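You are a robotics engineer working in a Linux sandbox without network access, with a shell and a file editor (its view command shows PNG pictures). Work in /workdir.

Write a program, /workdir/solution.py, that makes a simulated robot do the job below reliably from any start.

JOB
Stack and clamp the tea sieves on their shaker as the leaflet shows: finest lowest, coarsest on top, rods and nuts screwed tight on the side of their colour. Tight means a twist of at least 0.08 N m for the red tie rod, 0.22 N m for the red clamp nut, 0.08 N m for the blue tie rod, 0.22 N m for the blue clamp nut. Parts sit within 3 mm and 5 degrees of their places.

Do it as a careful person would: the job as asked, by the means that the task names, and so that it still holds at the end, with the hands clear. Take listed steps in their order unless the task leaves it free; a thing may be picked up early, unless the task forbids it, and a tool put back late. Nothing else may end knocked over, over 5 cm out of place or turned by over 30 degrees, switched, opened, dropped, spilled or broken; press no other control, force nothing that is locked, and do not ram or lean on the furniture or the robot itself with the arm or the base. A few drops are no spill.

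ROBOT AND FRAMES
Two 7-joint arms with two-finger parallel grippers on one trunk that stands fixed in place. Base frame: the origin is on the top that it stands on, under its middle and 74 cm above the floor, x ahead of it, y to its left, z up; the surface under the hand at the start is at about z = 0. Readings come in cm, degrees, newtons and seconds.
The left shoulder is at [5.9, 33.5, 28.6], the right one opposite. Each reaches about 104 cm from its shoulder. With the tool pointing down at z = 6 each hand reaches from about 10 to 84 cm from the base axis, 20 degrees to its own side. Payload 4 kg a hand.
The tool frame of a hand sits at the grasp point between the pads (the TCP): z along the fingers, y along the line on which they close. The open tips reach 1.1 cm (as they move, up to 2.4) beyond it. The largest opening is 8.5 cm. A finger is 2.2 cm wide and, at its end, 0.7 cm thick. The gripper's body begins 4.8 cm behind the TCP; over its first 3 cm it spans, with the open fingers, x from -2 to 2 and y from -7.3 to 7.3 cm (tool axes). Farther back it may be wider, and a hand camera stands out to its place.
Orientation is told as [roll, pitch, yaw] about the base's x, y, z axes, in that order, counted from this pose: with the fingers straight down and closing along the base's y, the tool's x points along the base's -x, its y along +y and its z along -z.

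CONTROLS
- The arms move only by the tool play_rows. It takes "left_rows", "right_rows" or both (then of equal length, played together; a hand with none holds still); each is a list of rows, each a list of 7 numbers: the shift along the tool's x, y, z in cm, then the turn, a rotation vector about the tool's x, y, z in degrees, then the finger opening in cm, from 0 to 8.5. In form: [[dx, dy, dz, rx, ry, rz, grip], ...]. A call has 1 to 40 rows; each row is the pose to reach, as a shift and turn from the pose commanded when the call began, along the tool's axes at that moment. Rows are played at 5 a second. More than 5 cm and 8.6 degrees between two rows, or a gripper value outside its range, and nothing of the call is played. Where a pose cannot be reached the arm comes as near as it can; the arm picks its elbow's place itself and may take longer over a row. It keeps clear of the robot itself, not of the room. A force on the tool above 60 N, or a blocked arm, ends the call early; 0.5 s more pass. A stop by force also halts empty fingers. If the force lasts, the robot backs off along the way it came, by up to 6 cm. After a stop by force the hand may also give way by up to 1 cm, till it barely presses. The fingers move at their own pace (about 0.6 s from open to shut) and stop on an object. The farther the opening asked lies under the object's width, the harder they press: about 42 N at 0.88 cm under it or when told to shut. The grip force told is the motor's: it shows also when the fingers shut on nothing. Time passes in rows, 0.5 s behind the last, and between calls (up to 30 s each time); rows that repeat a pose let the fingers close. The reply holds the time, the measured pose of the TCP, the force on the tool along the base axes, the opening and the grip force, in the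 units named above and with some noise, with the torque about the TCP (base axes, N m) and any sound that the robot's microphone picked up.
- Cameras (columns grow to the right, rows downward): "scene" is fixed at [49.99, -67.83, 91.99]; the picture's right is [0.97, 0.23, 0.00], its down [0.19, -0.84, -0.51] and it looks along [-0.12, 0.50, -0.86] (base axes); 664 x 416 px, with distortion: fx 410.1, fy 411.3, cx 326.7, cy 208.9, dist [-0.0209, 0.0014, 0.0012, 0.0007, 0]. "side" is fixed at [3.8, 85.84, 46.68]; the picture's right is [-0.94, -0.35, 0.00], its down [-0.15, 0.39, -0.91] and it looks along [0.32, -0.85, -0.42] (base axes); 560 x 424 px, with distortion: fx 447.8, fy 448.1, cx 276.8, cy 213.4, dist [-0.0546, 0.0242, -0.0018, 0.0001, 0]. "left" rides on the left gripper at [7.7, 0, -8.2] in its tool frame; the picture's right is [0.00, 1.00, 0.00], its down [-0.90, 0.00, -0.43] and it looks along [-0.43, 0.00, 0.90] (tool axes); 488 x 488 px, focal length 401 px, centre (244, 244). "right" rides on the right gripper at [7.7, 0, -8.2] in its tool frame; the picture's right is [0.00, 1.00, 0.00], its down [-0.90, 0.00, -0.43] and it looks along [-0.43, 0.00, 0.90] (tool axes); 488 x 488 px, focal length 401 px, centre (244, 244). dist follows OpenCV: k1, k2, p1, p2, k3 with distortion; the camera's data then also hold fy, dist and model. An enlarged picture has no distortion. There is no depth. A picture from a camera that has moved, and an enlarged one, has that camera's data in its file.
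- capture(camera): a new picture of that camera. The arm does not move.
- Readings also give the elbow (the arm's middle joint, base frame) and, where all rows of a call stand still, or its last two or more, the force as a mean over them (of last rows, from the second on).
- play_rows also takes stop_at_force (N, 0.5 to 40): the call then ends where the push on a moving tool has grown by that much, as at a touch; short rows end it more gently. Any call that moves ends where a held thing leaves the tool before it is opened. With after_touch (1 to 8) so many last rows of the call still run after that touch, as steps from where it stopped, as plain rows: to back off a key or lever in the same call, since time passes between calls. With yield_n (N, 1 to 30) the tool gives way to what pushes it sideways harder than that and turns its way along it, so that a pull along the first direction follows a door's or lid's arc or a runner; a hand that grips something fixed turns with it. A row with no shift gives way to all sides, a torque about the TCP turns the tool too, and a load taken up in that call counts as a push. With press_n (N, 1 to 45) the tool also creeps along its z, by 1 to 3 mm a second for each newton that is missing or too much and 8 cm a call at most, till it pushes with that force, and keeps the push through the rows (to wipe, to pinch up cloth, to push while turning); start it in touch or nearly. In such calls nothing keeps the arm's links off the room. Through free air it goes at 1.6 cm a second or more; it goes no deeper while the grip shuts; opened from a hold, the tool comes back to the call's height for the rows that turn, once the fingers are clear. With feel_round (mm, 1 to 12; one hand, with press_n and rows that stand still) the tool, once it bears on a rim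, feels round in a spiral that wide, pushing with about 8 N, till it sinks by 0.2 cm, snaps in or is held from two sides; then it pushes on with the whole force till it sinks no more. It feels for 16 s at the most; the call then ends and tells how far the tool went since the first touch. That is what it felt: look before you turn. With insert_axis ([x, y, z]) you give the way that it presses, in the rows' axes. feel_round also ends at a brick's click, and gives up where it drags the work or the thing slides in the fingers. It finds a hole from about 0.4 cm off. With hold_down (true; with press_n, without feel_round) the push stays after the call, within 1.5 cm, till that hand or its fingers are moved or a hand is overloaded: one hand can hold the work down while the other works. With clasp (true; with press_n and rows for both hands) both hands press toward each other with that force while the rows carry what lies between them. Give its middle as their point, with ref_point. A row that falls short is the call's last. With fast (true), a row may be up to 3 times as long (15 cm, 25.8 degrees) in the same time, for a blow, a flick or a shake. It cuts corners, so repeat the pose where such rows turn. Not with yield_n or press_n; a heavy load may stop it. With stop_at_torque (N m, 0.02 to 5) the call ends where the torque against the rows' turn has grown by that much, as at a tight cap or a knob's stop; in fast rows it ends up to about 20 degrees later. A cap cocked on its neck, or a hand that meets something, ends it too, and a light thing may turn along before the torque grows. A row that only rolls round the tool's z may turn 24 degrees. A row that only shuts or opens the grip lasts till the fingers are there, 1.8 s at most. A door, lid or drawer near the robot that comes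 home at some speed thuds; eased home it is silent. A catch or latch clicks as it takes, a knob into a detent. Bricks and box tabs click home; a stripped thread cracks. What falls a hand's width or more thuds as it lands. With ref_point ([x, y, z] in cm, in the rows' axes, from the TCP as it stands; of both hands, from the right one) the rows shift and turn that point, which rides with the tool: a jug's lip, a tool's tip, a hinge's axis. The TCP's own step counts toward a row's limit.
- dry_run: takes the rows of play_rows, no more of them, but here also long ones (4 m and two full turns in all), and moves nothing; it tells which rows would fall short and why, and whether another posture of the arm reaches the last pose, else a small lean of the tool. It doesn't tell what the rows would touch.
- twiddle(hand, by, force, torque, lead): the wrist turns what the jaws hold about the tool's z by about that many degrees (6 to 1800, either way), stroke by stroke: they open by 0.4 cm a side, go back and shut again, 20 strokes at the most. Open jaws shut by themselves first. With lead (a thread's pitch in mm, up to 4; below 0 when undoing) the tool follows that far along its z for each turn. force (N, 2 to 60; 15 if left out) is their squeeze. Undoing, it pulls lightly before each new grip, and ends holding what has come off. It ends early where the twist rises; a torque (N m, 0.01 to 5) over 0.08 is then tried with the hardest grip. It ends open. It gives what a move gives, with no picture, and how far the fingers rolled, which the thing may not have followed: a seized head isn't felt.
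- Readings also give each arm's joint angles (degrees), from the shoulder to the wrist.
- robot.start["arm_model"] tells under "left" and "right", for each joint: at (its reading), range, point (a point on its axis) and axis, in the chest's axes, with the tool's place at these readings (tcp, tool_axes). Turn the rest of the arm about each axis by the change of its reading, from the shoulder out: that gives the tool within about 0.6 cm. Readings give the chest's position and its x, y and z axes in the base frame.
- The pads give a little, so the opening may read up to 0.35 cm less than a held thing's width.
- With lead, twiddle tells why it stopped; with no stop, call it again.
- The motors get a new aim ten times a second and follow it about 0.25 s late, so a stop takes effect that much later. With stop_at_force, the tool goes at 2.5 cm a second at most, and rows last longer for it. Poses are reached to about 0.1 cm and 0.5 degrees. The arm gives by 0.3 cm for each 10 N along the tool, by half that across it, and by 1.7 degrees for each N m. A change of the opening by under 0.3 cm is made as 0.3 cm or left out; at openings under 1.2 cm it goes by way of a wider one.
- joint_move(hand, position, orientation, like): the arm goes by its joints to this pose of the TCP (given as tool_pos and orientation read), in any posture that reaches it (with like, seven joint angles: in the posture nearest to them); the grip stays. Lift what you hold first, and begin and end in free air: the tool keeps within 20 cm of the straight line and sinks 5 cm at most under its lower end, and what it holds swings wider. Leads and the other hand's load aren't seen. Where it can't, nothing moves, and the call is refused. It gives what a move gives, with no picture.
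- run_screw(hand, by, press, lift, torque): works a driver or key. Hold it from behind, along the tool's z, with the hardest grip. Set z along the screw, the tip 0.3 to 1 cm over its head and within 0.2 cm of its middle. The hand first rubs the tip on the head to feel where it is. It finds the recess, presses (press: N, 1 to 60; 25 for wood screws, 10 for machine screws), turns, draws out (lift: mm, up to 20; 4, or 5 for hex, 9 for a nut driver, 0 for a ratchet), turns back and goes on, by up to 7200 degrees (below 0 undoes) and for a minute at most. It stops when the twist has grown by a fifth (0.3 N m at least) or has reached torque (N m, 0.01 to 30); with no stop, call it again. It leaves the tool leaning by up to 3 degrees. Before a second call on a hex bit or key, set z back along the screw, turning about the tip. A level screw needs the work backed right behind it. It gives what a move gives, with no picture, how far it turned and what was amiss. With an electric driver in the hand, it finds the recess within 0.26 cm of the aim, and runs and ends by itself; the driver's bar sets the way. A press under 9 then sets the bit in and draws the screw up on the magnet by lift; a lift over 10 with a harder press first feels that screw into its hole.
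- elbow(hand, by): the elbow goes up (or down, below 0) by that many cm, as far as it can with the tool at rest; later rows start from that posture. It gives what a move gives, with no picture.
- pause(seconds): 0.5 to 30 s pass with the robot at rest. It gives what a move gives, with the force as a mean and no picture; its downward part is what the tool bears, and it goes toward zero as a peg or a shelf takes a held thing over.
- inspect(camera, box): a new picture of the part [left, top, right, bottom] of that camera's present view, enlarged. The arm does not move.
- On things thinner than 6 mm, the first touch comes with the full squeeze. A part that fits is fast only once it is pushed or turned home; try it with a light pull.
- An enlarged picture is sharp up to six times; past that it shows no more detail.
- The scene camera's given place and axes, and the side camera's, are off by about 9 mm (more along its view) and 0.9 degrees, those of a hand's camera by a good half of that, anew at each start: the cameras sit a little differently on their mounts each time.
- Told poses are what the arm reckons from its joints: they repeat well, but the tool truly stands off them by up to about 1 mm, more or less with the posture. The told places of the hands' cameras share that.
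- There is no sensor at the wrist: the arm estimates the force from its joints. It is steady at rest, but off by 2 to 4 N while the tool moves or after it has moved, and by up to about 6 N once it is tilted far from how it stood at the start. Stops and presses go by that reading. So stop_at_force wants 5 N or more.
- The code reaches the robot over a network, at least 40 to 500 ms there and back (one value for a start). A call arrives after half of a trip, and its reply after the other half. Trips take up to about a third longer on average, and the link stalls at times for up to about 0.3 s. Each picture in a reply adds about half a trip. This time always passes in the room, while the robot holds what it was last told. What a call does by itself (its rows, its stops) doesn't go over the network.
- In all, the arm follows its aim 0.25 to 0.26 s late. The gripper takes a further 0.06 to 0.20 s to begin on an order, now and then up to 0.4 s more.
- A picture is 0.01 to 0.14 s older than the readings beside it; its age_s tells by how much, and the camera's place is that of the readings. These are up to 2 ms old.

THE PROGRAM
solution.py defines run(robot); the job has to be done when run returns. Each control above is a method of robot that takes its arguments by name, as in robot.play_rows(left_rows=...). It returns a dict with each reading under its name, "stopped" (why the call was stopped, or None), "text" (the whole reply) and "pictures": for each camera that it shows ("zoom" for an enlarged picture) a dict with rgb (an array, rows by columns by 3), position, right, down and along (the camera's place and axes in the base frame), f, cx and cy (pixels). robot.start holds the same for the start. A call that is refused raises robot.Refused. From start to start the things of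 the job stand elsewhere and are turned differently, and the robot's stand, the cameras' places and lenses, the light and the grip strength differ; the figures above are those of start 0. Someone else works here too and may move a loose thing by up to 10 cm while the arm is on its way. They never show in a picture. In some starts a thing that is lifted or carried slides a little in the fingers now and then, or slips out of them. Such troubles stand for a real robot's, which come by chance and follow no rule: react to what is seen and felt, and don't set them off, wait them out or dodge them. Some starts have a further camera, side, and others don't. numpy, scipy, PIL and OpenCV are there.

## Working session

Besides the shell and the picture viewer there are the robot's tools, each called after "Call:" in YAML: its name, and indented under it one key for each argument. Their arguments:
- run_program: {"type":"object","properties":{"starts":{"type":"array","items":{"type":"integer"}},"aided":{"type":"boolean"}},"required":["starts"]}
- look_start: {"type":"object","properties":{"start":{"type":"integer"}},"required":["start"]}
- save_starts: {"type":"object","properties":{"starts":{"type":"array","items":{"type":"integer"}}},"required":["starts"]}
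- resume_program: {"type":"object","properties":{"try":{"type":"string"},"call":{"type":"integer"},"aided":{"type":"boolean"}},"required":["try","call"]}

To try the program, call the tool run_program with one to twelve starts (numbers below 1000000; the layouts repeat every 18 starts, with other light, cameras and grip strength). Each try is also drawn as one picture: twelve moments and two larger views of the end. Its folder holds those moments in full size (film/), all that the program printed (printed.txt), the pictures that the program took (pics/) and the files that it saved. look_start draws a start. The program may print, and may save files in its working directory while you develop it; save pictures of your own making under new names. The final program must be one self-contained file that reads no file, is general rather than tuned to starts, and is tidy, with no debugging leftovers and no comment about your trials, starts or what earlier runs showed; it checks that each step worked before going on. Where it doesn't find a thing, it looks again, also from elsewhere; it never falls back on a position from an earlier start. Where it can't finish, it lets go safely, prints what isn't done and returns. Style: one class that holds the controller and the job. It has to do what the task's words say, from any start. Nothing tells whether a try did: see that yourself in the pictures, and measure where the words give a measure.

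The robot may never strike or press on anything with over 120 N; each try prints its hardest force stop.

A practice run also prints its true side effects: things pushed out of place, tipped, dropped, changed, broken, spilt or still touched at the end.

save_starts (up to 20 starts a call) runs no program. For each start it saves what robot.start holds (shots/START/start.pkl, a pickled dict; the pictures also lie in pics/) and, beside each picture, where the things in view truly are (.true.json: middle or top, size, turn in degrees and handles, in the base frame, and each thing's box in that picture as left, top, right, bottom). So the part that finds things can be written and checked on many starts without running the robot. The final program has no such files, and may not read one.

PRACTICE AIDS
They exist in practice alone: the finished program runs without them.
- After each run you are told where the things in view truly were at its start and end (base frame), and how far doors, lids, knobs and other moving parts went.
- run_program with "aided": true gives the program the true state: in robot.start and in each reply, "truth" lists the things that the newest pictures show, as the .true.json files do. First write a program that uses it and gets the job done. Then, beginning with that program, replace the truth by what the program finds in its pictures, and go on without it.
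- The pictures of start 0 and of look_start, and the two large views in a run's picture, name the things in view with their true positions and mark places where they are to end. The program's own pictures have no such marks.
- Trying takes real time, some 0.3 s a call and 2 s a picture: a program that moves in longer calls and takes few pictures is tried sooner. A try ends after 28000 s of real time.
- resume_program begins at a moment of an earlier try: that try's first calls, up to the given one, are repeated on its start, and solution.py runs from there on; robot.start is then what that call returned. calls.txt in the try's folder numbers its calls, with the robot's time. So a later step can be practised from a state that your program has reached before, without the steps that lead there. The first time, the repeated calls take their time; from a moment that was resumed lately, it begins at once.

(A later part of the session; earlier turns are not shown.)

Call:
run_program:
  starts: [132,133,134,135,136,137,138,139,140,141,142,143]

```text
start 132: the program ran to its end; ended at 2251 s after 865 calls; force stops 0; side effects: none; picture: runs/029_start132/film.png
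truly, at the start (base frame, cm): steel receiver pan middle [16.0, -22.4, 1.3], turned -159.0 degrees; purple test sieve middle [29.5, -4.7, 1.3], turned 86.0 degrees; blue test sieve middle [49.0, -6.3, 1.3], turned -176.0 degrees; green test sieve middle [53.5, 19.5, 1.3], turned 117.0 degrees; yellow test sieve middle [33.3, 9.4, 1.3], turned 96.0 degrees; orange test sieve middle [17.0, -10.6, 1.3], turned -27.0 degrees; red test sieve middle [14.7, 18.8, 1.3], turned 53.0 degrees; sieve lid middle [57.5, 6.7, 1.4], turned 163.0 degrees; clamp bar middle [51.4, -33.2, 0.6], turned 101.0 degrees; rubber buffer middle [40.5, -44.0, 0.6], turned 58.0 degrees; brass washer middle [23.9, -43.9, 2.0], turned -87.0 degrees; rubber buffer middle [8.7, -42.9, 0.6], turned 53.0 degrees; brass washer middle [24.2, -49.9, 2.0], turned -87.0 degrees; red tie rod middle [31.6, -55.5, 10.1], turned -87.0 degrees; blue tie rod middle [31.9, -61.4, 10.1], turned -87.0 degrees; red clamp nut middle [40.7, -49.0, 0.8], turned -79.0 degrees
truly, at the end (base frame, cm): steel receiver pan middle [34.4, -25.0, 6.2], turned -171.0 degrees; purple test sieve middle [34.4, -25.0, 8.1], turned 29.0 degrees; blue test sieve middle [34.5, -25.1, 10.0], turned 179.0 degrees; green test sieve middle [34.5, -25.0, 11.9], turned 107.0 degrees; yellow test sieve middle [34.4, -25.0, 13.8], turned 75.0 degrees; orange test sieve middle [34.5, -25.0, 15.7], turned -53.0 degrees; red test sieve middle [34.5, -25.1, 17.6], turned 17.0 degrees; sieve lid middle [34.5, -25.1, 19.6], turned 160.0 degrees; clamp bar middle [34.5, -25.0, 19.8], turned -90.0 degrees; rubber buffer middle [34.4, -17.9, 21.0], turned 178.0 degrees; brass washer middle [34.4, -18.0, 21.8], turned -19.0 degrees; rubber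 buffer middle [34.4, -32.0, 21.0], turned 129.0 degrees; brass washer middle [34.4, -32.0, 21.8], turned -73.0 degrees; red tie rod middle [34.5, -18.0, 14.2], turned -12.0 degrees; blue tie rod middle [34.5, -32.0, 14.2], turned -45.0 degrees; red clamp nut middle [34.5, -18.0, 22.8], turned -145.0 degrees
Setback: the blue sieve has left the fingers
The sieves are stacked and clamped.

start 133: the program ran to its end; ended at 2143 s after 743 calls; force stops 0; side effects: none; picture: runs/029_start133/film.png
truly, at the start (base frame, cm): steel receiver pan middle [50.1, 23.6, 1.3], turned 68.0 degrees; purple test sieve middle [17.1, 32.4, 1.3], turned -5.0 degrees; blue test sieve middle [18.7, 17.3, 1.3], turned 82.0 degrees; green test sieve middle [47.8, 74.5, 1.3], turned -137.0 degrees; yellow test sieve middle [22.9, 53.5, 1.3], turned -74.0 degrees; orange test sieve middle [38.1, 46.9, 1.3], turned 179.0 degrees; red test sieve middle [10.2, 66.4, 1.3], turned -73.0 degrees; sieve lid middle [56.4, 53.6, 1.4], turned -51.0 degrees; clamp bar middle [54.1, -3.4, 0.6], turned -4.0 degrees; rubber buffer middle [12.0, 8.2, 0.6], turned 160.0 degrees; brass washer middle [26.7, 6.2, 2.0], turned -88.0 degrees; rubber buffer middle [41.7, 8.2, 0.6], turned -178.0 degrees; brass washer middle [27.0, 0.2, 2.0], turned -88.0 degrees; red tie rod middle [34.2, -5.5, 10.1], turned -88.0 degrees; blue tie rod middle [34.5, -11.5, 10.1], turned -88.0 degrees; red clamp nut middle [49.5, -15.8, 0.8], turned -133.0 degrees
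truly, at the end (base frame, cm): steel receiver pan middle [34.5, 24.9, 6.2], turned 179.0 degrees; purple test sieve middle [34.5, 25.0, 8.1], turned -6.0 degrees; blue test sieve middle [34.5, 25.0, 10.0], turned 170.0 degrees; green test sieve middle [34.5, 25.0, 11.9], turned 38.0 degrees; yellow test sieve middle [34.5, 25.0, 13.8], turned -161.0 degrees; orange test sieve middle [34.5, 25.0, 15.7], turned 118.0 degrees; red test sieve middle [34.5, 25.0, 17.6], turned -120.0 degrees; sieve lid middle [34.4, 25.1, 19.6], turned 159.0 degrees; clamp bar middle [34.4, 25.0, 19.8], turned -90.0 degrees; rubber buffer middle [34.4, 18.0, 21.0], turned 130.0 degrees; brass washer middle [34.4, 18.0, 21.8], turned -66.0 degrees; rubber buffer middle [34.4, 32.0, 21.0], turned -144.0 degrees; brass washer middle [34.4, 32.0, 21.8], turned -37.0 degrees; red tie rod middle [34.5, 32.0, 14.2], turned -33.0 degrees; blue tie rod middle [34.5, 18.0, 14.2], turned -64.0 degrees; red clamp nut middle [34.5, 32.0, 22.8], turned 152.0 degrees
The sieves are stacked and clamped.

start 134: the program ran to its end; ended at 2073 s after 738 calls; force stops 0; side effects: none; picture: runs/029_start134/film.png
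truly, at the start (base frame, cm): steel receiver pan middle [44.7, 5.3, 1.3], turned -119.0 degrees; purple test sieve middle [16.9, 14.0, 1.3], turned 119.0 degrees; blue test sieve middle [12.7, -2.1, 1.3], turned -23.0 degrees; green test sieve middle [29.0, 14.5, 1.3], turned 76.0 degrees; yellow test sieve middle [32.2, -1.0, 1.3], turned 7.0 degrees; red test sieve middle [3.5, 19.0, 1.3], turned 75.0 degrees; sieve lid middle [44.5, 20.4, 1.4], turned 6.0 degrees; clamp bar middle [14.2, -55.8, 0.6], turned 12.0 degrees; rubber buffer middle [27.2, -64.3, 0.6], turned -62.0 degrees; brass washer middle [30.7, -36.3, 2.0], turned -85.0 degrees; rubber buffer middle [9.0, -43.3, 0.6], turned -76.0 degrees; brass washer middle [31.2, -42.3, 2.0], turned -85.0 degrees; red tie rod middle [38.7, -47.7, 10.1], turned -85.0 degrees; blue tie rod middle [39.2, -53.7, 10.1], turned -85.0 degrees; red clamp nut middle [7.3, -10.7, 0.8], turned -170.0 degrees; blue clamp nut middle [46.5, -14.2, 0.8], turned 114.0 degrees
truly, at the end (base frame, cm): steel receiver pan middle [29.5, -20.0, 6.2], turned -108.0 degrees; purple test sieve middle [29.5, -20.0, 8.1], turned 71.0 degrees; blue test sieve middle [29.4, -20.0, 10.0], turned -3.0 degrees; green test sieve middle [29.4, -20.0, 11.9], turned 78.0 degrees; yellow test sieve middle [29.4, -20.0, 13.8], turned -15.0 degrees; orange test sieve middle [29.4, -20.0, 15.7], turned 176.0 degrees; red test sieve middle [29.5, -19.9, 17.6], turned 152.0 degrees; sieve lid middle [29.4, -20.0, 19.6], turned -10.0 degrees; clamp bar middle [29.4, -19.9, 19.8], turned 90.0 degrees; rubber buffer middle [29.5, -27.0, 21.0], turned 8.0 degrees; brass washer middle [29.4, -27.0, 21.8], turned -35.0 degrees; rubber buffer middle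 [29.5, -12.9, 21.0], turned 40.0 degrees; brass washer middle [29.5, -13.0, 21.8], turned -6.0 degrees; red tie rod middle [29.5, -13.0, 14.2], turned 5.0 degrees; blue tie rod middle [29.5, -27.0, 14.2], turned -35.0 degrees; red clamp nut middle [29.5, -13.0, 22.8], turned 106.0 degrees
The sieves are stacked and clamped.

start 135: the program ran to its end; ended at 2228 s after 795 calls; force stops 0; side effects: none; picture: runs/029_start135/film.png
truly, at the start (base frame, cm): steel receiver pan middle [47.9, 5.5, 1.3], turned -91.0 degrees; purple test sieve middle [33.5, 8.2, 1.3], turned -38.0 degrees; blue test sieve middle [15.0, -8.2, 1.3], turned -155.0 degrees; green test sieve middle [31.2, 27.7, 1.3], turned -108.0 degrees; yellow test sieve middle [20.9, 10.9, 1.3], turned -43.0 degrees; orange test sieve middle [46.0, -34.4, 1.3], turned 57.0 degrees; red test sieve middle [8.7, 17.4, 1.3], turned -2.0 degrees; sieve lid middle [54.9, 19.6, 1.4], turned -128.0 degrees; clamp bar middle [42.3, -54.8, 0.6], turned 116.0 degrees; rubber buffer middle [54.0, -41.3, 0.6], turned 94.0 degrees; brass washer middle [23.4, -34.4, 2.0], turned -101.0 degrees; rubber buffer middle [22.6, -23.5, 0.6], turned 36.0 degrees; brass washer middle [22.2, -40.3, 2.0], turned -101.0 degrees; red tie rod middle [28.0, -47.5, 10.1], turned -101.0 degrees; blue tie rod middle [26.9, -53.4, 10.1], turned -101.0 degrees; red clamp nut middle [15.4, -17.9, 0.8], turned -49.0 degrees
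truly, at the end (base frame, cm): steel receiver pan middle [34.4, -15.0, 6.2], turned -179.0 degrees; purple test sieve middle [34.4, -15.0, 8.1], turned -25.0 degrees; blue test sieve middle [34.4, -15.0, 10.0], turned -110.0 degrees; green test sieve middle [34.4, -15.0, 11.9], turned -132.0 degrees; yellow test sieve middle [34.4, -15.0, 13.8], turned -84.0 degrees; orange test sieve middle [34.4, -15.0, 15.7], turned -27.0 degrees; red test sieve middle [34.5, -15.0, 17.6], turned -14.0 degrees; sieve lid middle [34.5, -15.0, 19.6], turned -142.0 degrees; clamp bar middle [34.5, -14.9, 19.8], turned -90.0 degrees; rubber buffer middle [34.4, -22.0, 21.0], turned -141.0 degrees; brass washer middle [34.4, -22.0, 21.8], turned -89.0 degrees; rubber buffer middle [34.5, -7.9, 21.0], turned 165.0 degrees; brass washer middle [34.5, -7.9, 21.8], turned -29.0 degrees; red tie rod middle [34.5, -8.0, 14.2], turned 8.0 degrees; blue tie rod middle [34.5, -22.0, 14.2], turned -55.0 degrees; red clamp nut middle [34.5, -8.0, 22.8], turned -145.0 degrees
Setback: the blue tie rod has left the fingers
Setback: the yellow sieve has left the fingers
The sieves are stacked and clamped.

start 136: the program ran to its end; ended at 2096 s after 760 calls; force stops 0; side effects: none; picture: runs/029_start136/film.png
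truly, at the start (base frame, cm): steel receiver pan middle [39.5, 32.0, 1.3], turned -79.0 degrees; purple test sieve middle [36.7, 46.0, 1.3], turned -81.0 degrees; blue test sieve middle [18.5, 31.0, 1.3], turned 5.0 degrees; green test sieve middle [40.6, 59.3, 1.3], turned -55.0 degrees; yellow test sieve middle [23.8, 44.4, 1.3], turned -50.0 degrees; orange test sieve middle [14.3, 19.4, 1.3], turned -27.0 degrees; red test sieve middle [13.2, 56.6, 1.3], turned 165.0 degrees; sieve lid middle [56.7, 48.3, 1.4], turned 8.0 degrees; clamp bar middle [20.4, -28.5, 0.6], turned -177.0 degrees; rubber buffer middle [26.3, -2.4, 1.6], turned 34.0 degrees; brass washer middle [17.2, -2.0, 2.0], turned -85.0 degrees; rubber buffer middle [46.8, -0.6, 0.6], turned -156.0 degrees; brass washer middle [17.7, -8.0, 2.0], turned -85.0 degrees; red tie rod middle [25.3, -13.3, 10.1], turned -85.0 degrees; blue tie rod middle [25.8, -19.3, 10.1], turned -85.0 degrees; red clamp nut middle [13.6, 9.9, 0.8], turned -66.0 degrees
truly, at the end (base frame, cm): steel receiver pan middle [34.5, 15.0, 6.2], turned 113.0 degrees; purple test sieve middle [34.5, 15.0, 8.1], turned -142.0 degrees; blue test sieve middle [34.6, 15.0, 10.0], turned -25.0 degrees; green test sieve middle [34.6, 15.0, 11.9], turned -124.0 degrees; yellow test sieve middle [34.5, 15.0, 13.8], turned -53.0 degrees; orange test sieve middle [34.5, 15.0, 15.7], turned -57.0 degrees; red test sieve middle [34.6, 15.0, 17.6], turned 60.0 degrees; sieve lid middle [34.6, 15.0, 19.6], turned -89.0 degrees; clamp bar middle [34.6, 15.0, 19.8], turned 90.0 degrees; rubber buffer middle [34.5, 8.0, 21.0], turned 16.0 degrees; brass washer middle [34.5, 22.1, 21.8], turned -29.0 degrees; rubber buffer middle [34.5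, 22.1, 21.0], turned 111.0 degrees; brass washer middle [34.4, 8.0, 21.8], turned -58.0 degrees; red tie rod middle [34.5, 22.0, 14.2], turned -28.0 degrees; blue tie rod middle [34.5, 8.0, 14.2], turned -61.0 degrees; red clamp nut middle [34.5, 22.0, 22.8], turned 158.0 degrees
The sieves are stacked and clamped.

start 137: the program ran to its end; ended at 2222 s after 805 calls; force stops 0; side effects: none; picture: runs/029_start137/film.png
truly, at the start (base frame, cm): steel receiver pan middle [49.1, 3.9, 1.3], turned -89.0 degrees; purple test sieve middle [33.0, 13.9, 1.3], turned -51.0 degrees; blue test sieve middle [50.7, -9.1, 1.3], turned -107.0 degrees; green test sieve middle [43.8, 33.3, 1.3], turned -70.0 degrees; yellow test sieve middle [14.2, 3.5, 1.3], turned -72.0 degrees; orange test sieve middle [35.8, 3.0, 1.3], turned -45.0 degrees; red test sieve middle [7.9, 19.7, 1.3], turned -1.0 degrees; sieve lid middle [50.7, 18.5, 1.4], turned 52.0 degrees; clamp bar middle [44.5, -44.4, 0.6], turned -90.0 degrees; rubber buffer middle [11.2, -19.5, 0.6], turned -48.0 degrees; brass washer middle [30.0, -38.2, 2.0], turned -100.0 degrees; rubber buffer middle [17.8, -34.4, 0.6], turned -54.0 degrees; brass washer middle [29.0, -44.1, 2.0], turned -100.0 degrees; red tie rod middle [34.8, -51.2, 10.1], turned -100.0 degrees; blue tie rod middle [33.8, -57.1, 10.1], turned -100.0 degrees; red clamp nut middle [51.3, -48.1, 0.8], turned 86.0 degrees
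truly, at the end (base frame, cm): steel receiver pan middle [34.5, -15.0, 6.2], turned 22.0 degrees; purple test sieve middle [34.5, -14.9, 8.1], turned -47.0 degrees; blue test sieve middle [34.4, -15.0, 10.0], turned 142.0 degrees; green test sieve middle [34.5, -15.0, 11.9], turned -103.0 degrees; yellow test sieve middle [34.4, -14.9, 13.8], turned -93.0 degrees; orange test sieve middle [34.5, -15.0, 15.7], turned -33.0 degrees; red test sieve middle [34.5, -15.0, 17.6], turned 66.0 degrees; sieve lid middle [34.5, -15.0, 19.6], turned 37.0 degrees; clamp bar middle [34.4, -14.9, 19.8], turned 90.0 degrees; rubber buffer middle [34.5, -7.9, 21.0], turned -62.0 degrees; brass washer middle [34.4, -22.0, 21.8], turned -63.0 degrees; rubber buffer middle [34.4, -22.0, 21.0], turned -18.0 degrees; brass washer middle [34.5, -7.9, 21.8], turned -28.0 degrees; red tie rod middle [34.5, -8.0, 14.2], turned 8.0 degrees; blue tie rod middle [34.5, -22.0, 14.2], turned -41.0 degrees; red clamp nut middle [34.5, -8.0, 22.8], turned 7.0 degrees
Setback: the left hand did not get to its place (out of reach)
Setback: the left hand did not get to its place (out of reach)
Setback: the left hand did not get to its place (out of reach)
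Setback: the left hand did not get to its place (out of reach)
The sieves are stacked and clamped.

start 138: the program ran to its end; ended at 2073 s after 789 calls; force stops 0; side effects: none; picture: runs/029_start138/film.png
truly, at the start (base frame, cm): steel receiver pan middle [18.9, -11.8, 1.3], turned 29.0 degrees; purple test sieve middle [39.8, 18.4, 1.3], turned 0.0 degrees; blue test sieve middle [16.8, 2.0, 1.3], turned 96.0 degrees; green test sieve middle [44.6, 32.3, 1.3], turned 72.0 degrees; yellow test sieve middle [13.3, 16.5, 1.3], turned 60.0 degrees; orange test sieve middle [27.7, 14.5, 1.3], turned 28.0 degrees; red test sieve middle [23.2, 34.1, 1.3], turned 123.0 degrees; sieve lid middle [59.7, 15.4, 1.4], turned -42.0 degrees; clamp bar middle [46.7, -36.1, 0.6], turned 92.0 degrees; rubber buffer middle [47.3, -13.2, 0.6], turned 58.0 degrees; brass washer middle [25.9, -36.0, 2.0], turned -85.0 degrees; rubber buffer middle [49.1, -22.7, 0.6], turned 119.0 degrees; brass washer middle [26.4, -42.0, 2.0], turned -85.0 degrees; red tie rod middle [33.9, -47.4, 10.1], turned -85.0 degrees; blue tie rod middle [34.4, -53.4, 10.1], turned -85.0 degrees; red clamp nut middle [12.5, -22.9, 0.8], turned -106.0 degrees
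truly, at the end (base frame, cm): steel receiver pan middle [34.5, -15.0, 6.2], turned -55.0 degrees; purple test sieve middle [34.4, -15.0, 8.1], turned -5.0 degrees; blue test sieve middle [34.4, -15.0, 10.0], turned 57.0 degrees; green test sieve middle [34.5, -15.0, 11.9], turned 41.0 degrees; yellow test sieve middle [34.5, -15.0, 13.8], turned 12.0 degrees; orange test sieve middle [34.4, -15.0, 15.7], turned 32.0 degrees; red test sieve middle [34.4, -15.0, 17.6], turned 115.0 degrees; sieve lid middle [34.5, -15.0, 19.6], turned 177.0 degrees; clamp bar middle [34.5, -14.9, 19.8], turned -89.0 degrees; rubber buffer middle [34.5, -22.0, 21.0], turned -16.0 degrees; brass washer middle [34.4, -22.0, 21.8], turned -60.0 degrees; rubber buffer middle [34.5, -7.9, 21.0], turned 20.0 degrees; brass washer middle [34.5, -8.0, 21.8], turned -29.0 degrees; red tie rod middle [34.5, -8.0, 14.2], turned 4.0 degrees; blue tie rod middle [34.5, -22.0, 14.2], turned -34.0 degrees; red clamp nut middle [34.5, -8.0, 22.8], turned 25.0 degrees
Setback: the green sieve has left the fingers
Setback: the red sieve has left the fingers
The sieves are stacked and clamped.

start 139: the program ran to its end; ended at 2154 s after 737 calls; force stops 0; side effects: none; picture: runs/029_start139/film.png
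truly, at the start (base frame, cm): steel receiver pan middle [53.4, -5.6, 1.3], turned 156.0 degrees; purple test sieve middle [28.9, 4.6, 1.3], turned -30.0 degrees; blue test sieve middle [18.4, -20.3, 1.3], turned -64.0 degrees; green test sieve middle [33.8, 18.6, 1.3], turned 87.0 degrees; yellow test sieve middle [19.3, -9.4, 1.3], turned -4.0 degrees; orange test sieve middle [36.8, -7.4, 1.3], turned -46.0 degrees; red test sieve middle [14.6, 11.5, 1.3], turned 135.0 degrees; sieve lid middle [55.6, 10.6, 1.4], turned 18.0 degrees; clamp bar middle [20.7, -70.2, 0.6], turned -155.0 degrees; rubber buffer middle [20.8, -42.0, 0.6], turned 65.0 degrees; brass washer middle [30.6, -42.2, 2.0], turned -85.0 degrees; rubber buffer middle [36.4, -49.0, 1.6], turned 119.0 degrees; brass washer middle [31.2, -48.1, 2.0], turned -85.0 degrees; red tie rod middle [38.7, -53.5, 10.1], turned -85.0 degrees; blue tie rod middle [39.2, -59.5, 10.1], turned -85.0 degrees; red clamp nut middle [50.0, -35.5, 0.8], turned 58.0 degrees
truly, at the end (base frame, cm): steel receiver pan middle [34.5, -25.0, 6.2], turned 36.0 degrees; purple test sieve middle [34.5, -25.0, 8.1], turned -60.0 degrees; blue test sieve middle [34.5, -25.0, 10.0], turned -75.0 degrees; green test sieve middle [34.5, -25.0, 11.9], turned 56.0 degrees; yellow test sieve middle [34.5, -25.0, 13.8], turned -34.0 degrees; orange test sieve middle [34.5, -25.0, 15.7], turned -48.0 degrees; red test sieve middle [34.5, -25.0, 17.6], turned 88.0 degrees; sieve lid middle [34.5, -25.0, 19.6], turned -57.0 degrees; clamp bar middle [34.5, -25.0, 19.8], turned 91.0 degrees; rubber buffer middle [34.5, -18.0, 21.0], turned 123.0 degrees; brass washer middle [34.4, -17.9, 21.8], turned -19.0 degrees; rubber buffer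 middle [34.6, -32.1, 21.0], turned 93.0 degrees; brass washer middle [34.4, -32.1, 21.8], turned -49.0 degrees; red tie rod middle [34.5, -18.0, 14.2], turned -10.0 degrees; blue tie rod middle [34.5, -32.0, 14.2], turned -49.0 degrees; red clamp nut middle [34.5, -18.0, 22.8], turned 167.0 degrees
The sieves are stacked and clamped.

start 140: the program ran to its end; ended at 1975 s after 755 calls; force stops 0; side effects: none; picture: runs/029_start140/film.png
truly, at the start (base frame, cm): steel receiver pan middle [50.8, -4.6, 1.3], turned 114.0 degrees; purple test sieve middle [24.5, 30.8, 1.3], turned 100.0 degrees; blue test sieve middle [17.3, -11.7, 1.3], turned -121.0 degrees; green test sieve middle [39.9, 31.2, 1.3], turned 7.0 degrees; yellow test sieve middle [15.1, 7.6, 1.3], turned 10.0 degrees; orange test sieve middle [33.3, 6.1, 1.3], turned -34.0 degrees; red test sieve middle [27.5, 18.5, 1.3], turned -97.0 degrees; sieve lid middle [51.5, 14.2, 1.4], turned -51.0 degrees; clamp bar middle [48.1, -22.5, 0.6], turned 78.0 degrees; rubber buffer middle [14.1, -59.6, 0.6], turned -124.0 degrees; brass washer middle [26.5, -33.5, 2.0], turned -90.0 degrees; rubber buffer middle [41.7, -37.1, 0.6], turned -130.0 degrees; brass washer middle [26.5, -39.5, 2.0], turned -90.0 degrees; red tie rod middle [33.5, -45.5, 10.1], turned -90.0 degrees; blue tie rod middle [33.5, -51.5, 10.1], turned -90.0 degrees; red clamp nut middle [52.7, -35.5, 0.8], turned -98.0 degrees
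truly, at the end (base frame, cm): steel receiver pan middle [34.5, -15.1, 6.2], turned 3.0 degrees; purple test sieve middle [34.5, -15.1, 8.1], turned -41.0 degrees; blue test sieve middle [34.5, -15.1, 10.0], turned 165.0 degrees; green test sieve middle [34.5, -15.0, 11.9], turned 41.0 degrees; yellow test sieve middle [34.4, -15.0, 13.8], turned -39.0 degrees; orange test sieve middle [34.5, -15.0, 15.7], turned -136.0 degrees; red test sieve middle [34.5, -15.0, 17.6], turned -93.0 degrees; sieve lid middle [34.5, -15.0, 19.6], turned -101.0 degrees; clamp bar middle [34.5, -14.9, 19.8], turned 91.0 degrees; rubber buffer middle [34.5, -7.9, 21.0], turned -10.0 degrees; brass washer middle [34.4, -22.0, 21.8], turned -76.0 degrees; rubber buffer middle [34.5, -21.9, 21.0], turned -59.0 degrees; brass washer middle [34.5, -7.9, 21.8], turned -29.0 degrees; red tie rod middle [34.5, -8.0, 14.2], turned 0.0 degrees; blue tie rod middle [34.5, -22.0, 14.2], turned -39.0 degrees; red clamp nut middle [34.5, -8.0, 22.8], turned -74.0 degrees
The sieves are stacked and clamped.

start 141: the program ran to its end; ended at 2172 s after 759 calls; force stops 0; side effects: none; picture: runs/029_start141/film.png
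truly, at the start (base frame, cm): steel receiver pan middle [46.8, 8.6, 1.3], turned -87.0 degrees; purple test sieve middle [31.8, 14.4, 1.3], turned -62.0 degrees; blue test sieve middle [12.9, -4.7, 1.3], turned 95.0 degrees; green test sieve middle [35.7, 27.1, 1.3], turned 147.0 degrees; yellow test sieve middle [11.3, 15.9, 1.3], turned -131.0 degrees; orange test sieve middle [32.8, 3.0, 1.3], turned -48.0 degrees; red test sieve middle [20.5, 29.3, 1.3], turned -170.0 degrees; sieve lid middle [57.3, 22.6, 1.4], turned 97.0 degrees; clamp bar middle [45.0, -42.0, 0.6], turned -87.0 degrees; rubber buffer middle [39.7, -48.0, 0.6], turned 24.0 degrees; brass washer middle [22.4, -36.8, 2.0], turned -83.0 degrees; rubber buffer middle [52.9, -50.2, 0.6], turned 174.0 degrees; brass washer middle [23.1, -42.8, 2.0], turned -83.0 degrees; red tie rod middle [30.8, -47.9, 10.1], turned -83.0 degrees; blue tie rod middle [31.5, -53.8, 10.1], turned -83.0 degrees; red clamp nut middle [38.6, -36.8, 0.8], turned -17.0 degrees
truly, at the end (base frame, cm): steel receiver pan middle [34.6, -15.0, 6.2], turned 154.0 degrees; purple test sieve middle [34.6, -15.0, 8.1], turned -174.0 degrees; blue test sieve middle [34.5, -15.1, 10.0], turned 21.0 degrees; green test sieve middle [34.5, -15.1, 11.9], turned 124.0 degrees; yellow test sieve middle [34.4, -15.1, 13.8], turned -179.0 degrees; orange test sieve middle [34.4, -15.1, 15.7], turned -4.0 degrees; red test sieve middle [34.4, -15.0, 17.6], turned 117.0 degrees; sieve lid middle [34.4, -15.1, 19.6], turned 127.0 degrees; clamp bar middle [34.4, -15.0, 19.8], turned 90.0 degrees; rubber buffer middle [34.5, -7.9, 21.0], turned 93.0 degrees; brass washer middle [34.4, -22.0, 21.8], turned -58.0 degrees; rubber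 buffer middle [34.5, -22.0, 21.0], turned -93.0 degrees; brass washer middle [34.5, -8.0, 21.8], turned -14.0 degrees; red tie rod middle [34.5, -8.0, 14.2], turned -3.0 degrees; blue tie rod middle [34.5, -22.0, 14.2], turned -33.0 degrees; red clamp nut middle [34.5, -8.0, 22.8], turned -99.0 degrees
The sieves are stacked and clamped.

start 142: the program ran to its end; ended at 2332 s after 811 calls; force stops 0; side effects: none; picture: runs/029_start142/film.png
truly, at the start (base frame, cm): steel receiver pan middle [51.6, -4.9, 1.3], turned 3.0 degrees; purple test sieve middle [60.8, 41.1, 1.3], turned 164.0 degrees; blue test sieve middle [35.1, 24.6, 1.3], turned 171.0 degrees; green test sieve middle [30.2, 50.0, 1.3], turned 77.0 degrees; yellow test sieve middle [19.4, 35.2, 1.3], turned -26.0 degrees; orange test sieve middle [46.5, 23.4, 1.3], turned 140.0 degrees; red test sieve middle [19.0, 53.3, 1.3], turned 16.0 degrees; sieve lid middle [44.0, 38.3, 1.4], turned -72.0 degrees; clamp bar middle [44.3, -40.2, 0.6], turned 1.0 degrees; rubber buffer middle [41.4, -20.9, 0.6], turned 124.0 degrees; brass washer middle [26.2, -11.3, 2.0], turned -90.0 degrees; rubber buffer middle [40.7, -12.7, 0.6], turned -175.0 degrees; brass washer middle [26.2, -17.3, 2.0], turned -90.0 degrees; red tie rod middle [33.1, -23.3, 10.1], turned -90.0 degrees; blue tie rod middle [33.1, -29.3, 10.1], turned -90.0 degrees; red clamp nut middle [49.0, 7.0, 0.8], turned 80.0 degrees
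truly, at the end (base frame, cm): steel receiver pan middle [34.5, 5.0, 6.2], turned -34.0 degrees; purple test sieve middle [34.4, 5.0, 8.1], turned 50.0 degrees; blue test sieve middle [34.5, 5.0, 10.0], turned 156.0 degrees; green test sieve middle [34.5, 4.9, 11.9], turned 4.0 degrees; yellow test sieve middle [34.4, 5.0, 13.8], turned -107.0 degrees; orange test sieve middle [34.4, 5.0, 15.7], turned 153.0 degrees; red test sieve middle [34.4, 5.0, 17.6], turned -71.0 degrees; sieve lid middle [34.5, 5.0, 19.6], turned -113.0 degrees; clamp bar middle [34.4, 5.0, 19.8], turned 90.0 degrees; rubber buffer middle [34.5, 12.1, 21.0], turned 166.0 degrees; brass washer middle [34.4, -2.0, 21.8], turned -75.0 degrees; rubber buffer middle [34.4, -2.0, 21.0], turned -149.0 degrees; brass washer middle [34.5, 12.1, 21.8], turned -80.0 degrees; red tie rod middle [34.5, 12.0, 14.2], turned -84.0 degrees; blue tie rod middle [34.5, -2.0, 14.2], turned -54.0 degrees; red clamp nut middle [34.5, 12.0, 22.8], turned 35.0 degrees
Setback: the receiver pan has left the fingers
Setback: the buffer of the blue rod has left the fingers
The sieves are stacked and clamped.

start 143: the program ran to its end; ended at 1994 s after 712 calls; force stops 0; side effects: none; picture: runs/029_start143/film.png
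truly, at the start (base frame, cm): steel receiver pan middle [48.6, -2.7, 1.3], turned 154.0 degrees; purple test sieve middle [34.0, 15.4, 1.3], turned -48.0 degrees; blue test sieve middle [14.6, -7.1, 1.3], turned 155.0 degrees; green test sieve middle [30.5, 28.0, 1.3], turned -69.0 degrees; yellow test sieve middle [22.2, 14.2, 1.3], turned -15.0 degrees; orange test sieve middle [35.8, 3.0, 1.3], turned -45.0 degrees; red test sieve middle [4.8, 20.3, 1.3], turned -51.0 degrees; sieve lid middle [47.9, 22.3, 1.4], turned -42.0 degrees; clamp bar middle [49.7, -19.3, 0.6], turned -114.0 degrees; rubber buffer middle [19.6, -29.4, 0.6], turned 18.0 degrees; brass washer middle [39.4, -37.7, 2.0], turned -104.0 degrees; rubber buffer middle [53.0, -37.2, 0.6], turned -22.0 degrees; brass washer middle [37.9, -43.5, 2.0], turned -104.0 degrees; red tie rod middle [43.3, -51.0, 10.1], turned -104.0 degrees; blue tie rod middle [41.9, -56.8, 10.1], turned -104.0 degrees; red clamp nut middle [27.6, -42.5, 0.8], turned -156.0 degrees
truly, at the end (base frame, cm): steel receiver pan middle [34.5, -15.0, 6.2], turned 43.0 degrees; purple test sieve middle [34.5, -15.0, 8.1], turned -45.0 degrees; blue test sieve middle [34.5, -15.0, 10.0], turned -157.0 degrees; green test sieve middle [34.5, -14.9, 11.9], turned -93.0 degrees; yellow test sieve middle [34.5, -15.0, 13.8], turned -53.0 degrees; orange test sieve middle [34.5, -15.0, 15.7], turned -34.0 degrees; red test sieve middle [34.5, -15.0, 17.6], turned 116.0 degrees; sieve lid middle [34.5, -15.0, 19.6], turned -57.0 degrees; clamp bar middle [34.5, -15.0, 19.8], turned -89.0 degrees; rubber buffer middle [34.5, -7.9, 21.0], turned 86.0 degrees; brass washer middle [34.5, -7.9, 21.8], turned -86.0 degrees;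 rubber buffer middle [34.4, -22.0, 21.0], turned -176.0 degrees; brass washer middle [34.4, -22.0, 21.8], turned -69.0 degrees; red tie rod middle [34.5, -8.0, 14.2], turned 4.0 degrees; blue tie rod middle [34.5, -22.0, 14.2], turned -53.0 degrees; red clamp nut middle [34.5, -8.0, 22.8], turned 143.0 degrees
The sieves are stacked and clamped.
```

```bash
cd /workdir && cat src/*.py | cmp - solution.py && echo clean-build; ls runs/029_start137 runs/029_start137/film; cat runs/029_start137/printed.txt; head -5 runs/029_start137/calls.txt | cut -c1-300; ls runs/029_start137/pics | tail -8
```

```text
clean-build
runs/029_start137:
calls.txt
film
film.png
pics
printed.txt
solution.py

runs/029_start137/film:
00_0s.png
01_47s.png
02_93s.png
03_125s.png
04_200s.png
05_441s.png
06_719s.png
07_986s.png
08_1357s.png
09_1591s.png
10_1918s.png
11_2222s.png
Setback: the left hand did not get to its place (out of reach)
Setback: the left hand did not get to its place (out of reach)
Setback: the left hand did not get to its place (out of reach)
Setback: the left hand did not get to its place (out of reach)
The sieves are stacked and clamped.
1 1.4 s play_rows
2 2.9 s play_rows
3 8.5 s play_rows
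4 11.9 s joint_move
5 17.1 s play_rows
794_zoom.json
794_zoom.png
840_zoom.json
840_zoom.png
849_zoom.json
849_zoom.png
858_zoom.json
858_zoom.png
```

View /workdir/runs/029_start137/film.png

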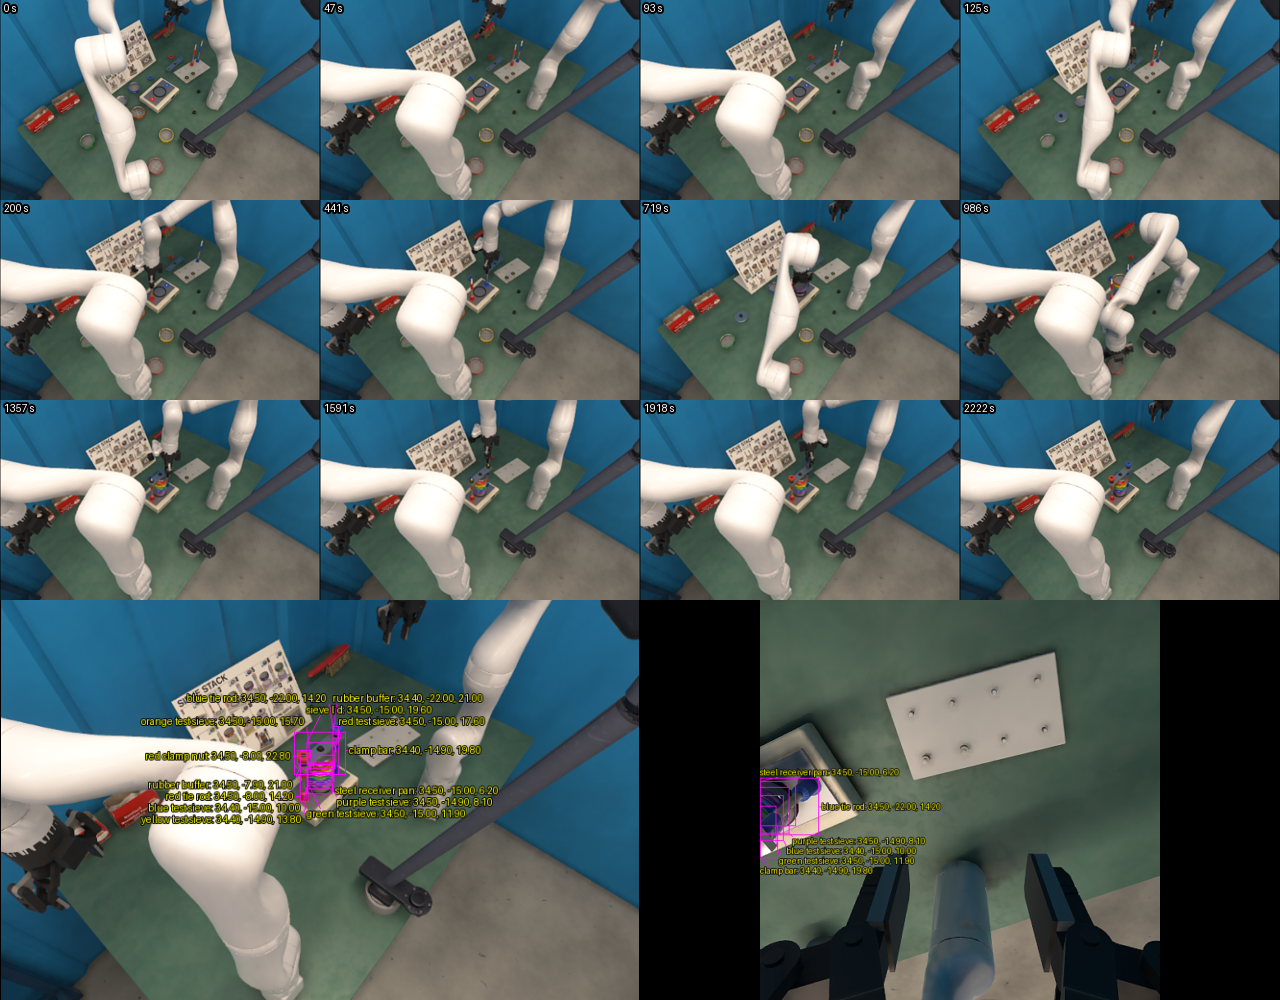

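```bash
cd /workdir && python3 - <<'EOF'
import glob, json, os, re, numpy as np, cv2
tiles=[]
for s in range(132,144):
    fs=sorted(glob.glob(f'runs/029_start{s}/pics/*_zoom.png'), key=lambda f:int(os.path.basename(f).split('_')[0]))
    for f in fs[-2:]:
        im=cv2.resize(cv2.imread(f),(200,200),interpolation=cv2.INTER_AREA)
        cv2.putText(im,str(s),(4,18),0,0.6,(0,255,255),2); tiles.append(im)
cv2.imwrite('dev/nuts029.png',np.vstack([np.hstack(tiles[i:i+6]) for i in range(0,24,6)]))
fs=sorted(glob.glob('runs/029_start137/pics/*.json'), key=lambda f:int(os.path.basename(f).split('_')[0]))
print(json.load(open(fs[20])).keys())
for f in fs:
    n=int(os.path.basename(f).split('_')[0])
    if 300<n<450:
        d=json.load(open(f)); print(os.path.basename(f), np.round(d.get('position',[0]),1), np.round(d.get('along',[0]),2))
EOF
awk '$2>850 && $2<1010' runs/029_start137/calls.txt | awk '{printf "%s:%s:%s ", $1,$2,substr($4,1,5)}'
```

```text
dict_keys(['position', 'right', 'down', 'along', 'f', 'cx', 'cy', 'age_s'])
306_zoom.json [ 41.2 -19.2  35.8] [-0.37  0.23 -0.9 ]
313_zoom.json [ 41.  -19.1  23.4] [-0.37  0.23 -0.9 ]
320_zoom.json [ 41.  -19.   25.8] [-0.37  0.23 -0.9 ]
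325_right.json [18.8  9.7 23.6] [-0.26 -0.34 -0.9 ]
327_zoom.json [18.8  9.7 23.6] [-0.26 -0.34 -0.9 ]
331_zoom.json [18.8  9.7 15.1] [-0.26 -0.35 -0.9 ]
340_zoom.json [ 40.9 -10.7  35.8] [-0.36 -0.24 -0.9 ]
344_zoom.json [ 40.8 -10.8  25.2] [-0.36 -0.24 -0.9 ]
351_zoom.json [ 40.9 -10.8  27.7] [-0.37 -0.24 -0.9 ]
355_left.json [41.1 -2.5 23.6] [-0.3   0.31 -0.9 ]
357_zoom.json [41.1 -2.5 23.6] [-0.3   0.31 -0.9 ]
361_zoom.json [41.2 -2.4 15.1] [-0.31  0.3  -0.9 ]
370_zoom.json [ 40.9 -19.1  35.8] [-0.36  0.23 -0.9 ]
374_zoom.json [ 40.9 -19.1  27.1] [-0.36  0.23 -0.9 ]
381_zoom.json [ 40.9 -19.1  29.6] [-0.36  0.23 -0.9 ]
386_right.json [14.2 15.  23.6] [-0.35  0.26 -0.9 ]
389_zoom.json [14.2 15.  23.6] [-0.35  0.26 -0.9 ]
393_zoom.json [14.2 15.1 15. ] [-0.35  0.26 -0.9 ]
401_zoom.json [ 40.8 -11.1  35.9] [-0.36 -0.23 -0.9 ]
407_zoom.json [ 40.9 -10.8  29. ] [-0.36 -0.23 -0.9 ]
414_zoom.json [ 40.9 -10.9  31.5] [-0.36 -0.23 -0.9 ]
418_left.json [58.  16.1 24.8] [-0.41  0.13 -0.9 ]
420_zoom.json [58.  16.1 24.8] [-0.41  0.13 -0.9 ]
425_zoom.json [58.  16.1 16.5] [-0.41  0.13 -0.9 ]
433_zoom.json [ 41.1 -19.3  37.1] [-0.37  0.24 -0.9 ]
437_zoom.json [ 41.  -19.2  32.3] [-0.37  0.24 -0.9 ]
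446_zoom.json [ 41.1 -19.2  34.6] [-0.37  0.24 -0.9 ]
279:851.3:play_ 280:852.6:play_ 281:854.1:play_ 282:855.2:pause 283:855.4:inspe 284:864.5:play_ 285:865.6:play_ 286:872.9:play_ 287:874.0:pause 288:874.1:captu 289:875.8:pause 290:875.9:inspe 291:877.7:play_ 292:881.7:play_ 293:882.9:pause 294:883.1:inspe 295:884.2:play_ 296:887.2:play_ 297:889.2:play_ 298:891.3:play_ 299:892.8:play_ 300:897.4:play_ 301:898.6:pause 302:898.7:inspe 303:901.1:play_ 304:902.3:pause 305:903.4:pause 306:903.6:inspe 307:904.6:play_ 308:905.7:pause 309:908.1:play_ 310:909.6:play_ 311:911.1:play_ 312:912.2:pause 313:912.4:inspe 314:917.5:play_ 315:923.4:play_ 316:924.6:pause 317:924.8:captu 318:926.4:pause 319:926.5:inspe 320:928.4:play_ 321:932.4:play_ 322:933.6:pause 323:933.8:inspe 324:934.9:play_ 325:938.0:play_ 326:939.8:play_ 327:941.9:play_ 328:943.3:play_ 329:947.4:play_ 330:948.6:pause 331:948.7:inspe 332:950.7:play_ 333:951.9:pause 334:953.0:pause 335:953.2:inspe 336:954.2:play_ 337:955.4:pause 338:958.0:play_ 339:959.4:play_ 340:960.9:play_ 341:962.0:pause 342:962.2:inspe 343:971.4:play_ 344:980.1:play_ 345:982.7:play_ 346:983.9:pause 347:984.0:captu 348:985.6:pause 349:985.8:inspe 350:987.5:play_ 351:991.6:play_ 352:992.7:pause 353:992.9:inspe 354:994.0:play_ 355:997.0:play_ 356:998.8:play_ 357:1000.8:play_ 358:1002.3:play_ 359:1009.0:play_ 
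```

View /workdir/dev/nuts029.png

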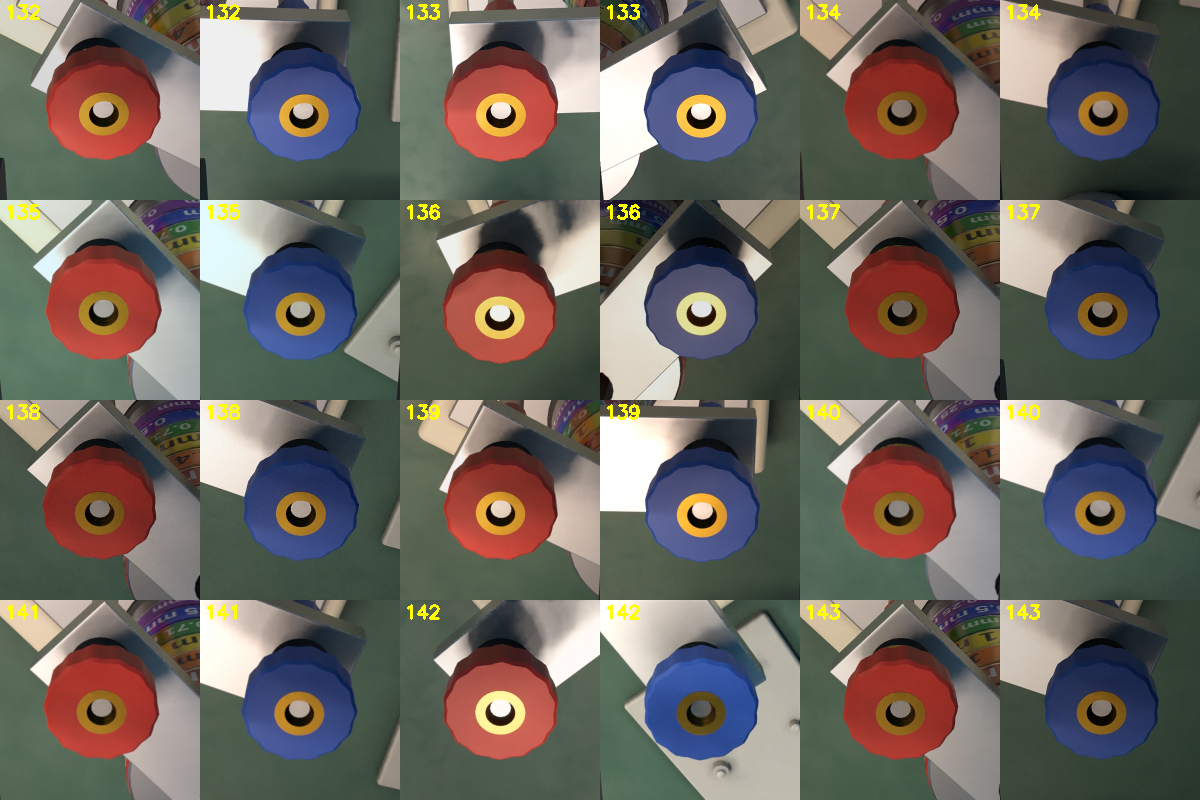

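```bash
cd /workdir && python3 - <<'EOF'
import glob, json, os, numpy as np
fs=sorted(glob.glob('runs/029_start137/pics/*.json'), key=lambda f:int(os.path.basename(f).split('_')[0]))
for f in fs:
    b=os.path.basename(f)
    if 'zoom' not in b:
        d=json.load(open(f)); print(b, np.round(d.get('position',[0]),1), np.round(d.get('along',[0]),2))
EOF
grep joint_move runs/029_start137/calls.txt | tr '\n' ';'
```

```text
000_left.json [38.   4.2 44.7] [ 0.43 -0.   -0.9 ]
000_scene.json [-10.5  40.7  95.6] [ 0.38 -0.45 -0.81]
000_side.json [12.  83.8 43.2] [ 0.14 -0.92 -0.36]
000_right.json [ 40.7 -42.5  40.7] [ 0.43  0.   -0.9 ]
009_left.json [18.   7.2 55.9] [-0.04  0.09 -1.  ]
013_left.json [41.6 18.6 55.8] [-0.09  0.04 -1.  ]
016_left.json [40.8 49.2 55.9] [-0.09 -0.04 -1.  ]
020_left.json [42.1 42.3 53.7] [-0.34  0.26 -0.9 ]
025_right.json [18.  -7.3 55.7] [-0.04 -0.09 -1.  ]
029_right.json [ 41.6 -18.7  55.9] [-0.09 -0.04 -1.  ]
032_right.json [ 40.8 -49.2  55.7] [-0.09  0.05 -1.  ]
036_right.json [ 42.2 -42.4  53.6] [-0.35 -0.26 -0.9 ]
040_right.json [ 36.  -18.8  38.2] [-0.09  0.43 -0.9 ]
043_right.json [ 35.9 -22.8  25.2] [-0.09  0.42 -0.9 ]
047_right.json [ 40.8 -11.1  25.2] [-0.36 -0.23 -0.9 ]
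051_right.json [ 28.4 -10.6  25.2] [ 0.33 -0.26 -0.91]
054_right.json [ 28.2 -14.4  38.2] [ 0.34 -0.26 -0.9 ]
058_right.json [ 40.9 -11.2  38.1] [-0.37 -0.23 -0.9 ]
064_left.json [ 26.9 -12.6  38.1] [ 0.42  0.08 -0.9 ]
067_left.json [ 26.8 -16.5  25.2] [ 0.42  0.08 -0.9 ]
071_left.json [ 38.4 -21.7  25.1] [-0.22  0.37 -0.9 ]
075_left.json [39.2 -9.1 25.2] [-0.27 -0.33 -0.9 ]
078_left.json [ 39.4 -13.1  38.1] [-0.28 -0.33 -0.9 ]
082_left.json [ 38.3 -21.7  38.2] [-0.22  0.38 -0.9 ]
088_right.json [ 38.1 -58.2  36.5] [-0.19  0.39 -0.9 ]
091_right.json [ 38.1 -58.2  36.5] [-0.19  0.39 -0.9 ]
095_right.json [ 38.3 -58.2  32. ] [-0.19  0.39 -0.9 ]
105_right.json [40.  -2.7 31.3] [-0.31 -0.3  -0.9 ]
109_right.json [40.  -2.8 30.8] [-0.31 -0.3  -0.9 ]
117_right.json [40.  -2.8 36.7] [-0.31 -0.3  -0.9 ]
134_right.json [39.5 -2.3 36. ] [-0.28 -0.32 -0.9 ]
138_right.json [ 39.2 -62.5  36.6] [-0.31  0.3  -0.9 ]
140_right.json [ 39.2 -62.5  36.6] [-0.31  0.3  -0.9 ]
144_right.json [ 39.1 -62.6  31.9] [-0.31  0.3  -0.9 ]
153_right.json [ 42.  -20.1  31.1] [-0.42 -0.11 -0.9 ]
157_right.json [ 42.  -20.1  30.7] [-0.42 -0.11 -0.9 ]
164_right.json [ 41.9 -20.   36.7] [-0.42 -0.11 -0.9 ]
181_right.json [ 41.5 -19.   36.1] [-0.39 -0.17 -0.9 ]
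185_left.json [42.7 -0.6 23.5] [ 0.35  0.26 -0.9 ]
219_left.json [39.1  9.4 23.5] [-0.35  0.25 -0.9 ]
258_right.json [44.6 -4.5 23.5] [ 0.35 -0.26 -0.9 ]
292_left.json [51.6 33.4 23.5] [-0.43  0.   -0.9 ]
325_right.json [18.8  9.7 23.6] [-0.26 -0.34 -0.9 ]
355_left.json [41.1 -2.5 23.6] [-0.3   0.31 -0.9 ]
386_right.json [14.2 15.  23.6] [-0.35  0.26 -0.9 ]
418_left.json [58.  16.1 24.8] [-0.41  0.13 -0.9 ]
450_right.json [ 44.4 -52.1  23.6] [ 0.01  0.43 -0.9 ]
452_right.json [ 44.4 -52.1  23.6] [ 0.01  0.43 -0.9 ]
457_right.json [ 44.4 -52.   15.2] [ 0.    0.43 -0.9 ]
465_right.json [34.4 -7.4 35.9] [ 0.   -0.43 -0.9 ]
471_right.json [34.2 -7.8 36.6] [ 0.01 -0.4  -0.92]
484_right.json [34.2 -7.8 35.4] [ 0.01 -0.4  -0.92]
491_left.json [ 16.7 -24.9  23.8] [-0.31  0.31 -0.9 ]
527_right.json [ 33.9 -36.9  18.6] [-0.77  0.12 -0.62]
564_right.json [14.7  4.4 55.9] [-0.02 -0.09 -1.  ]
567_right.json [46.2 -5.9 55.8] [-0.08 -0.05 -1.  ]
571_right.json [ 53.2 -44.   55.7] [-0.1   0.03 -1.  ]
574_right.json [ 52.9 -36.8  53.6] [-0.28 -0.33 -0.9 ]
578_left.json [14.7 -4.4 55.8] [-0.02  0.09 -1.  ]
581_left.json [46.2  5.9 55.9] [-0.08  0.05 -1.  ]
584_left.json [53.  43.9 55.8] [-0.09 -0.02 -1.  ]
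587_left.json [53.  36.8 53.6] [-0.28  0.33 -0.9 ]
591_right.json [ 34.3 -49.6  25.1] [-0.3  0.3 -0.9]
642_left.json [70.4 36.3 25.1] [ 0.08 -0.   -1.  ]
645_left.json [68.5 35.8 43.2] [-0.43 -0.01 -0.9 ]
648_left.json [58.  42.7 43.1] [ 0.17 -0.4  -0.9 ]
651_left.json [58.7 28.3 43.2] [ 0.13  0.41 -0.9 ]
655_left.json [ 6.5  9.5 55.8] [-0.01  0.1  -1.  ]
658_left.json [29.2  9.  55.8] [-0.07  0.07 -1.  ]
661_left.json [39.3 33.6 55.8] [-0.09 -0.   -1.  ]
665_left.json [37.8 26.7 53.7] [-0.21  0.38 -0.9 ]
669_right.json [ 6.6 -9.4 55.7] [-0.  -0.1 -1. ]
672_right.json [29.3 -8.9 55.8] [-0.07 -0.07 -1.  ]
675_right.json [ 39.3 -33.6  55.9] [-0.09  0.01 -1.  ]
678_right.json [ 37.7 -26.8  53.7] [-0.21 -0.38 -0.9 ]
681_right.json [ 39.  -39.6  24.5] [-0.49  0.08 -0.87]
717_right.json [ 58.5 -50.4  23.7] [-0.41  0.14 -0.9 ]
766_right.json [ 42.5 -17.7  23.8] [ 0.35 -0.26 -0.9 ]
4 11.9 s joint_move;68 152.1 s joint_move;220 750.5 s joint_move;444 1148.3 s joint_move;583 1408.4 s joint_move;587 1433.3 s joint_move;591 1453.7 s joint_move;
```

```bash
cd /workdir && python3 - <<'EOF'
import cv2, numpy as np
names=['527_right','571_right','574_right','584_left','591_right','642_left','645_left','681_right']
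t=[]
for n in names:
    im=cv2.resize(cv2.imread(f'runs/029_start137/pics/{n}.png'),(380,380),interpolation=cv2.INTER_AREA)
    cv2.putText(im,n,(4,18),0,0.6,(0,255,255),2); t.append(im)
cv2.imwrite('dev/m137.png',np.vstack([np.hstack(t[:4]),np.hstack(t[4:])]))
EOF
sed -n '575,602p' runs/029_start137/calls.txt | tr '\n' ';'
```

```text
575 1377.1 s pause;576 1377.2 s inspect;577 1382.5 s play_rows;578 1387.9 s play_rows;579 1392.8 s play_rows;580 1397.6 s play_rows;581 1399.7 s play_rows;582 1404.7 s play_rows;583 1408.4 s joint_move;584 1413.8 s play_rows;585 1422.1 s play_rows;586 1427.0 s play_rows;587 1433.3 s joint_move;588 1438.9 s play_rows;589 1443.0 s play_rows;590 1448.0 s play_rows;591 1453.7 s joint_move;592 1458.5 s play_rows;593 1465.1 s play_rows;594 1466.3 s pause;595 1466.4 s capture;596 1469.7 s play_rows;597 1470.9 s pause;598 1471.0 s capture;599 1475.7 s play_rows;600 1476.8 s pause;601 1477.0 s capture;602 1484.7 s play_rows;
```

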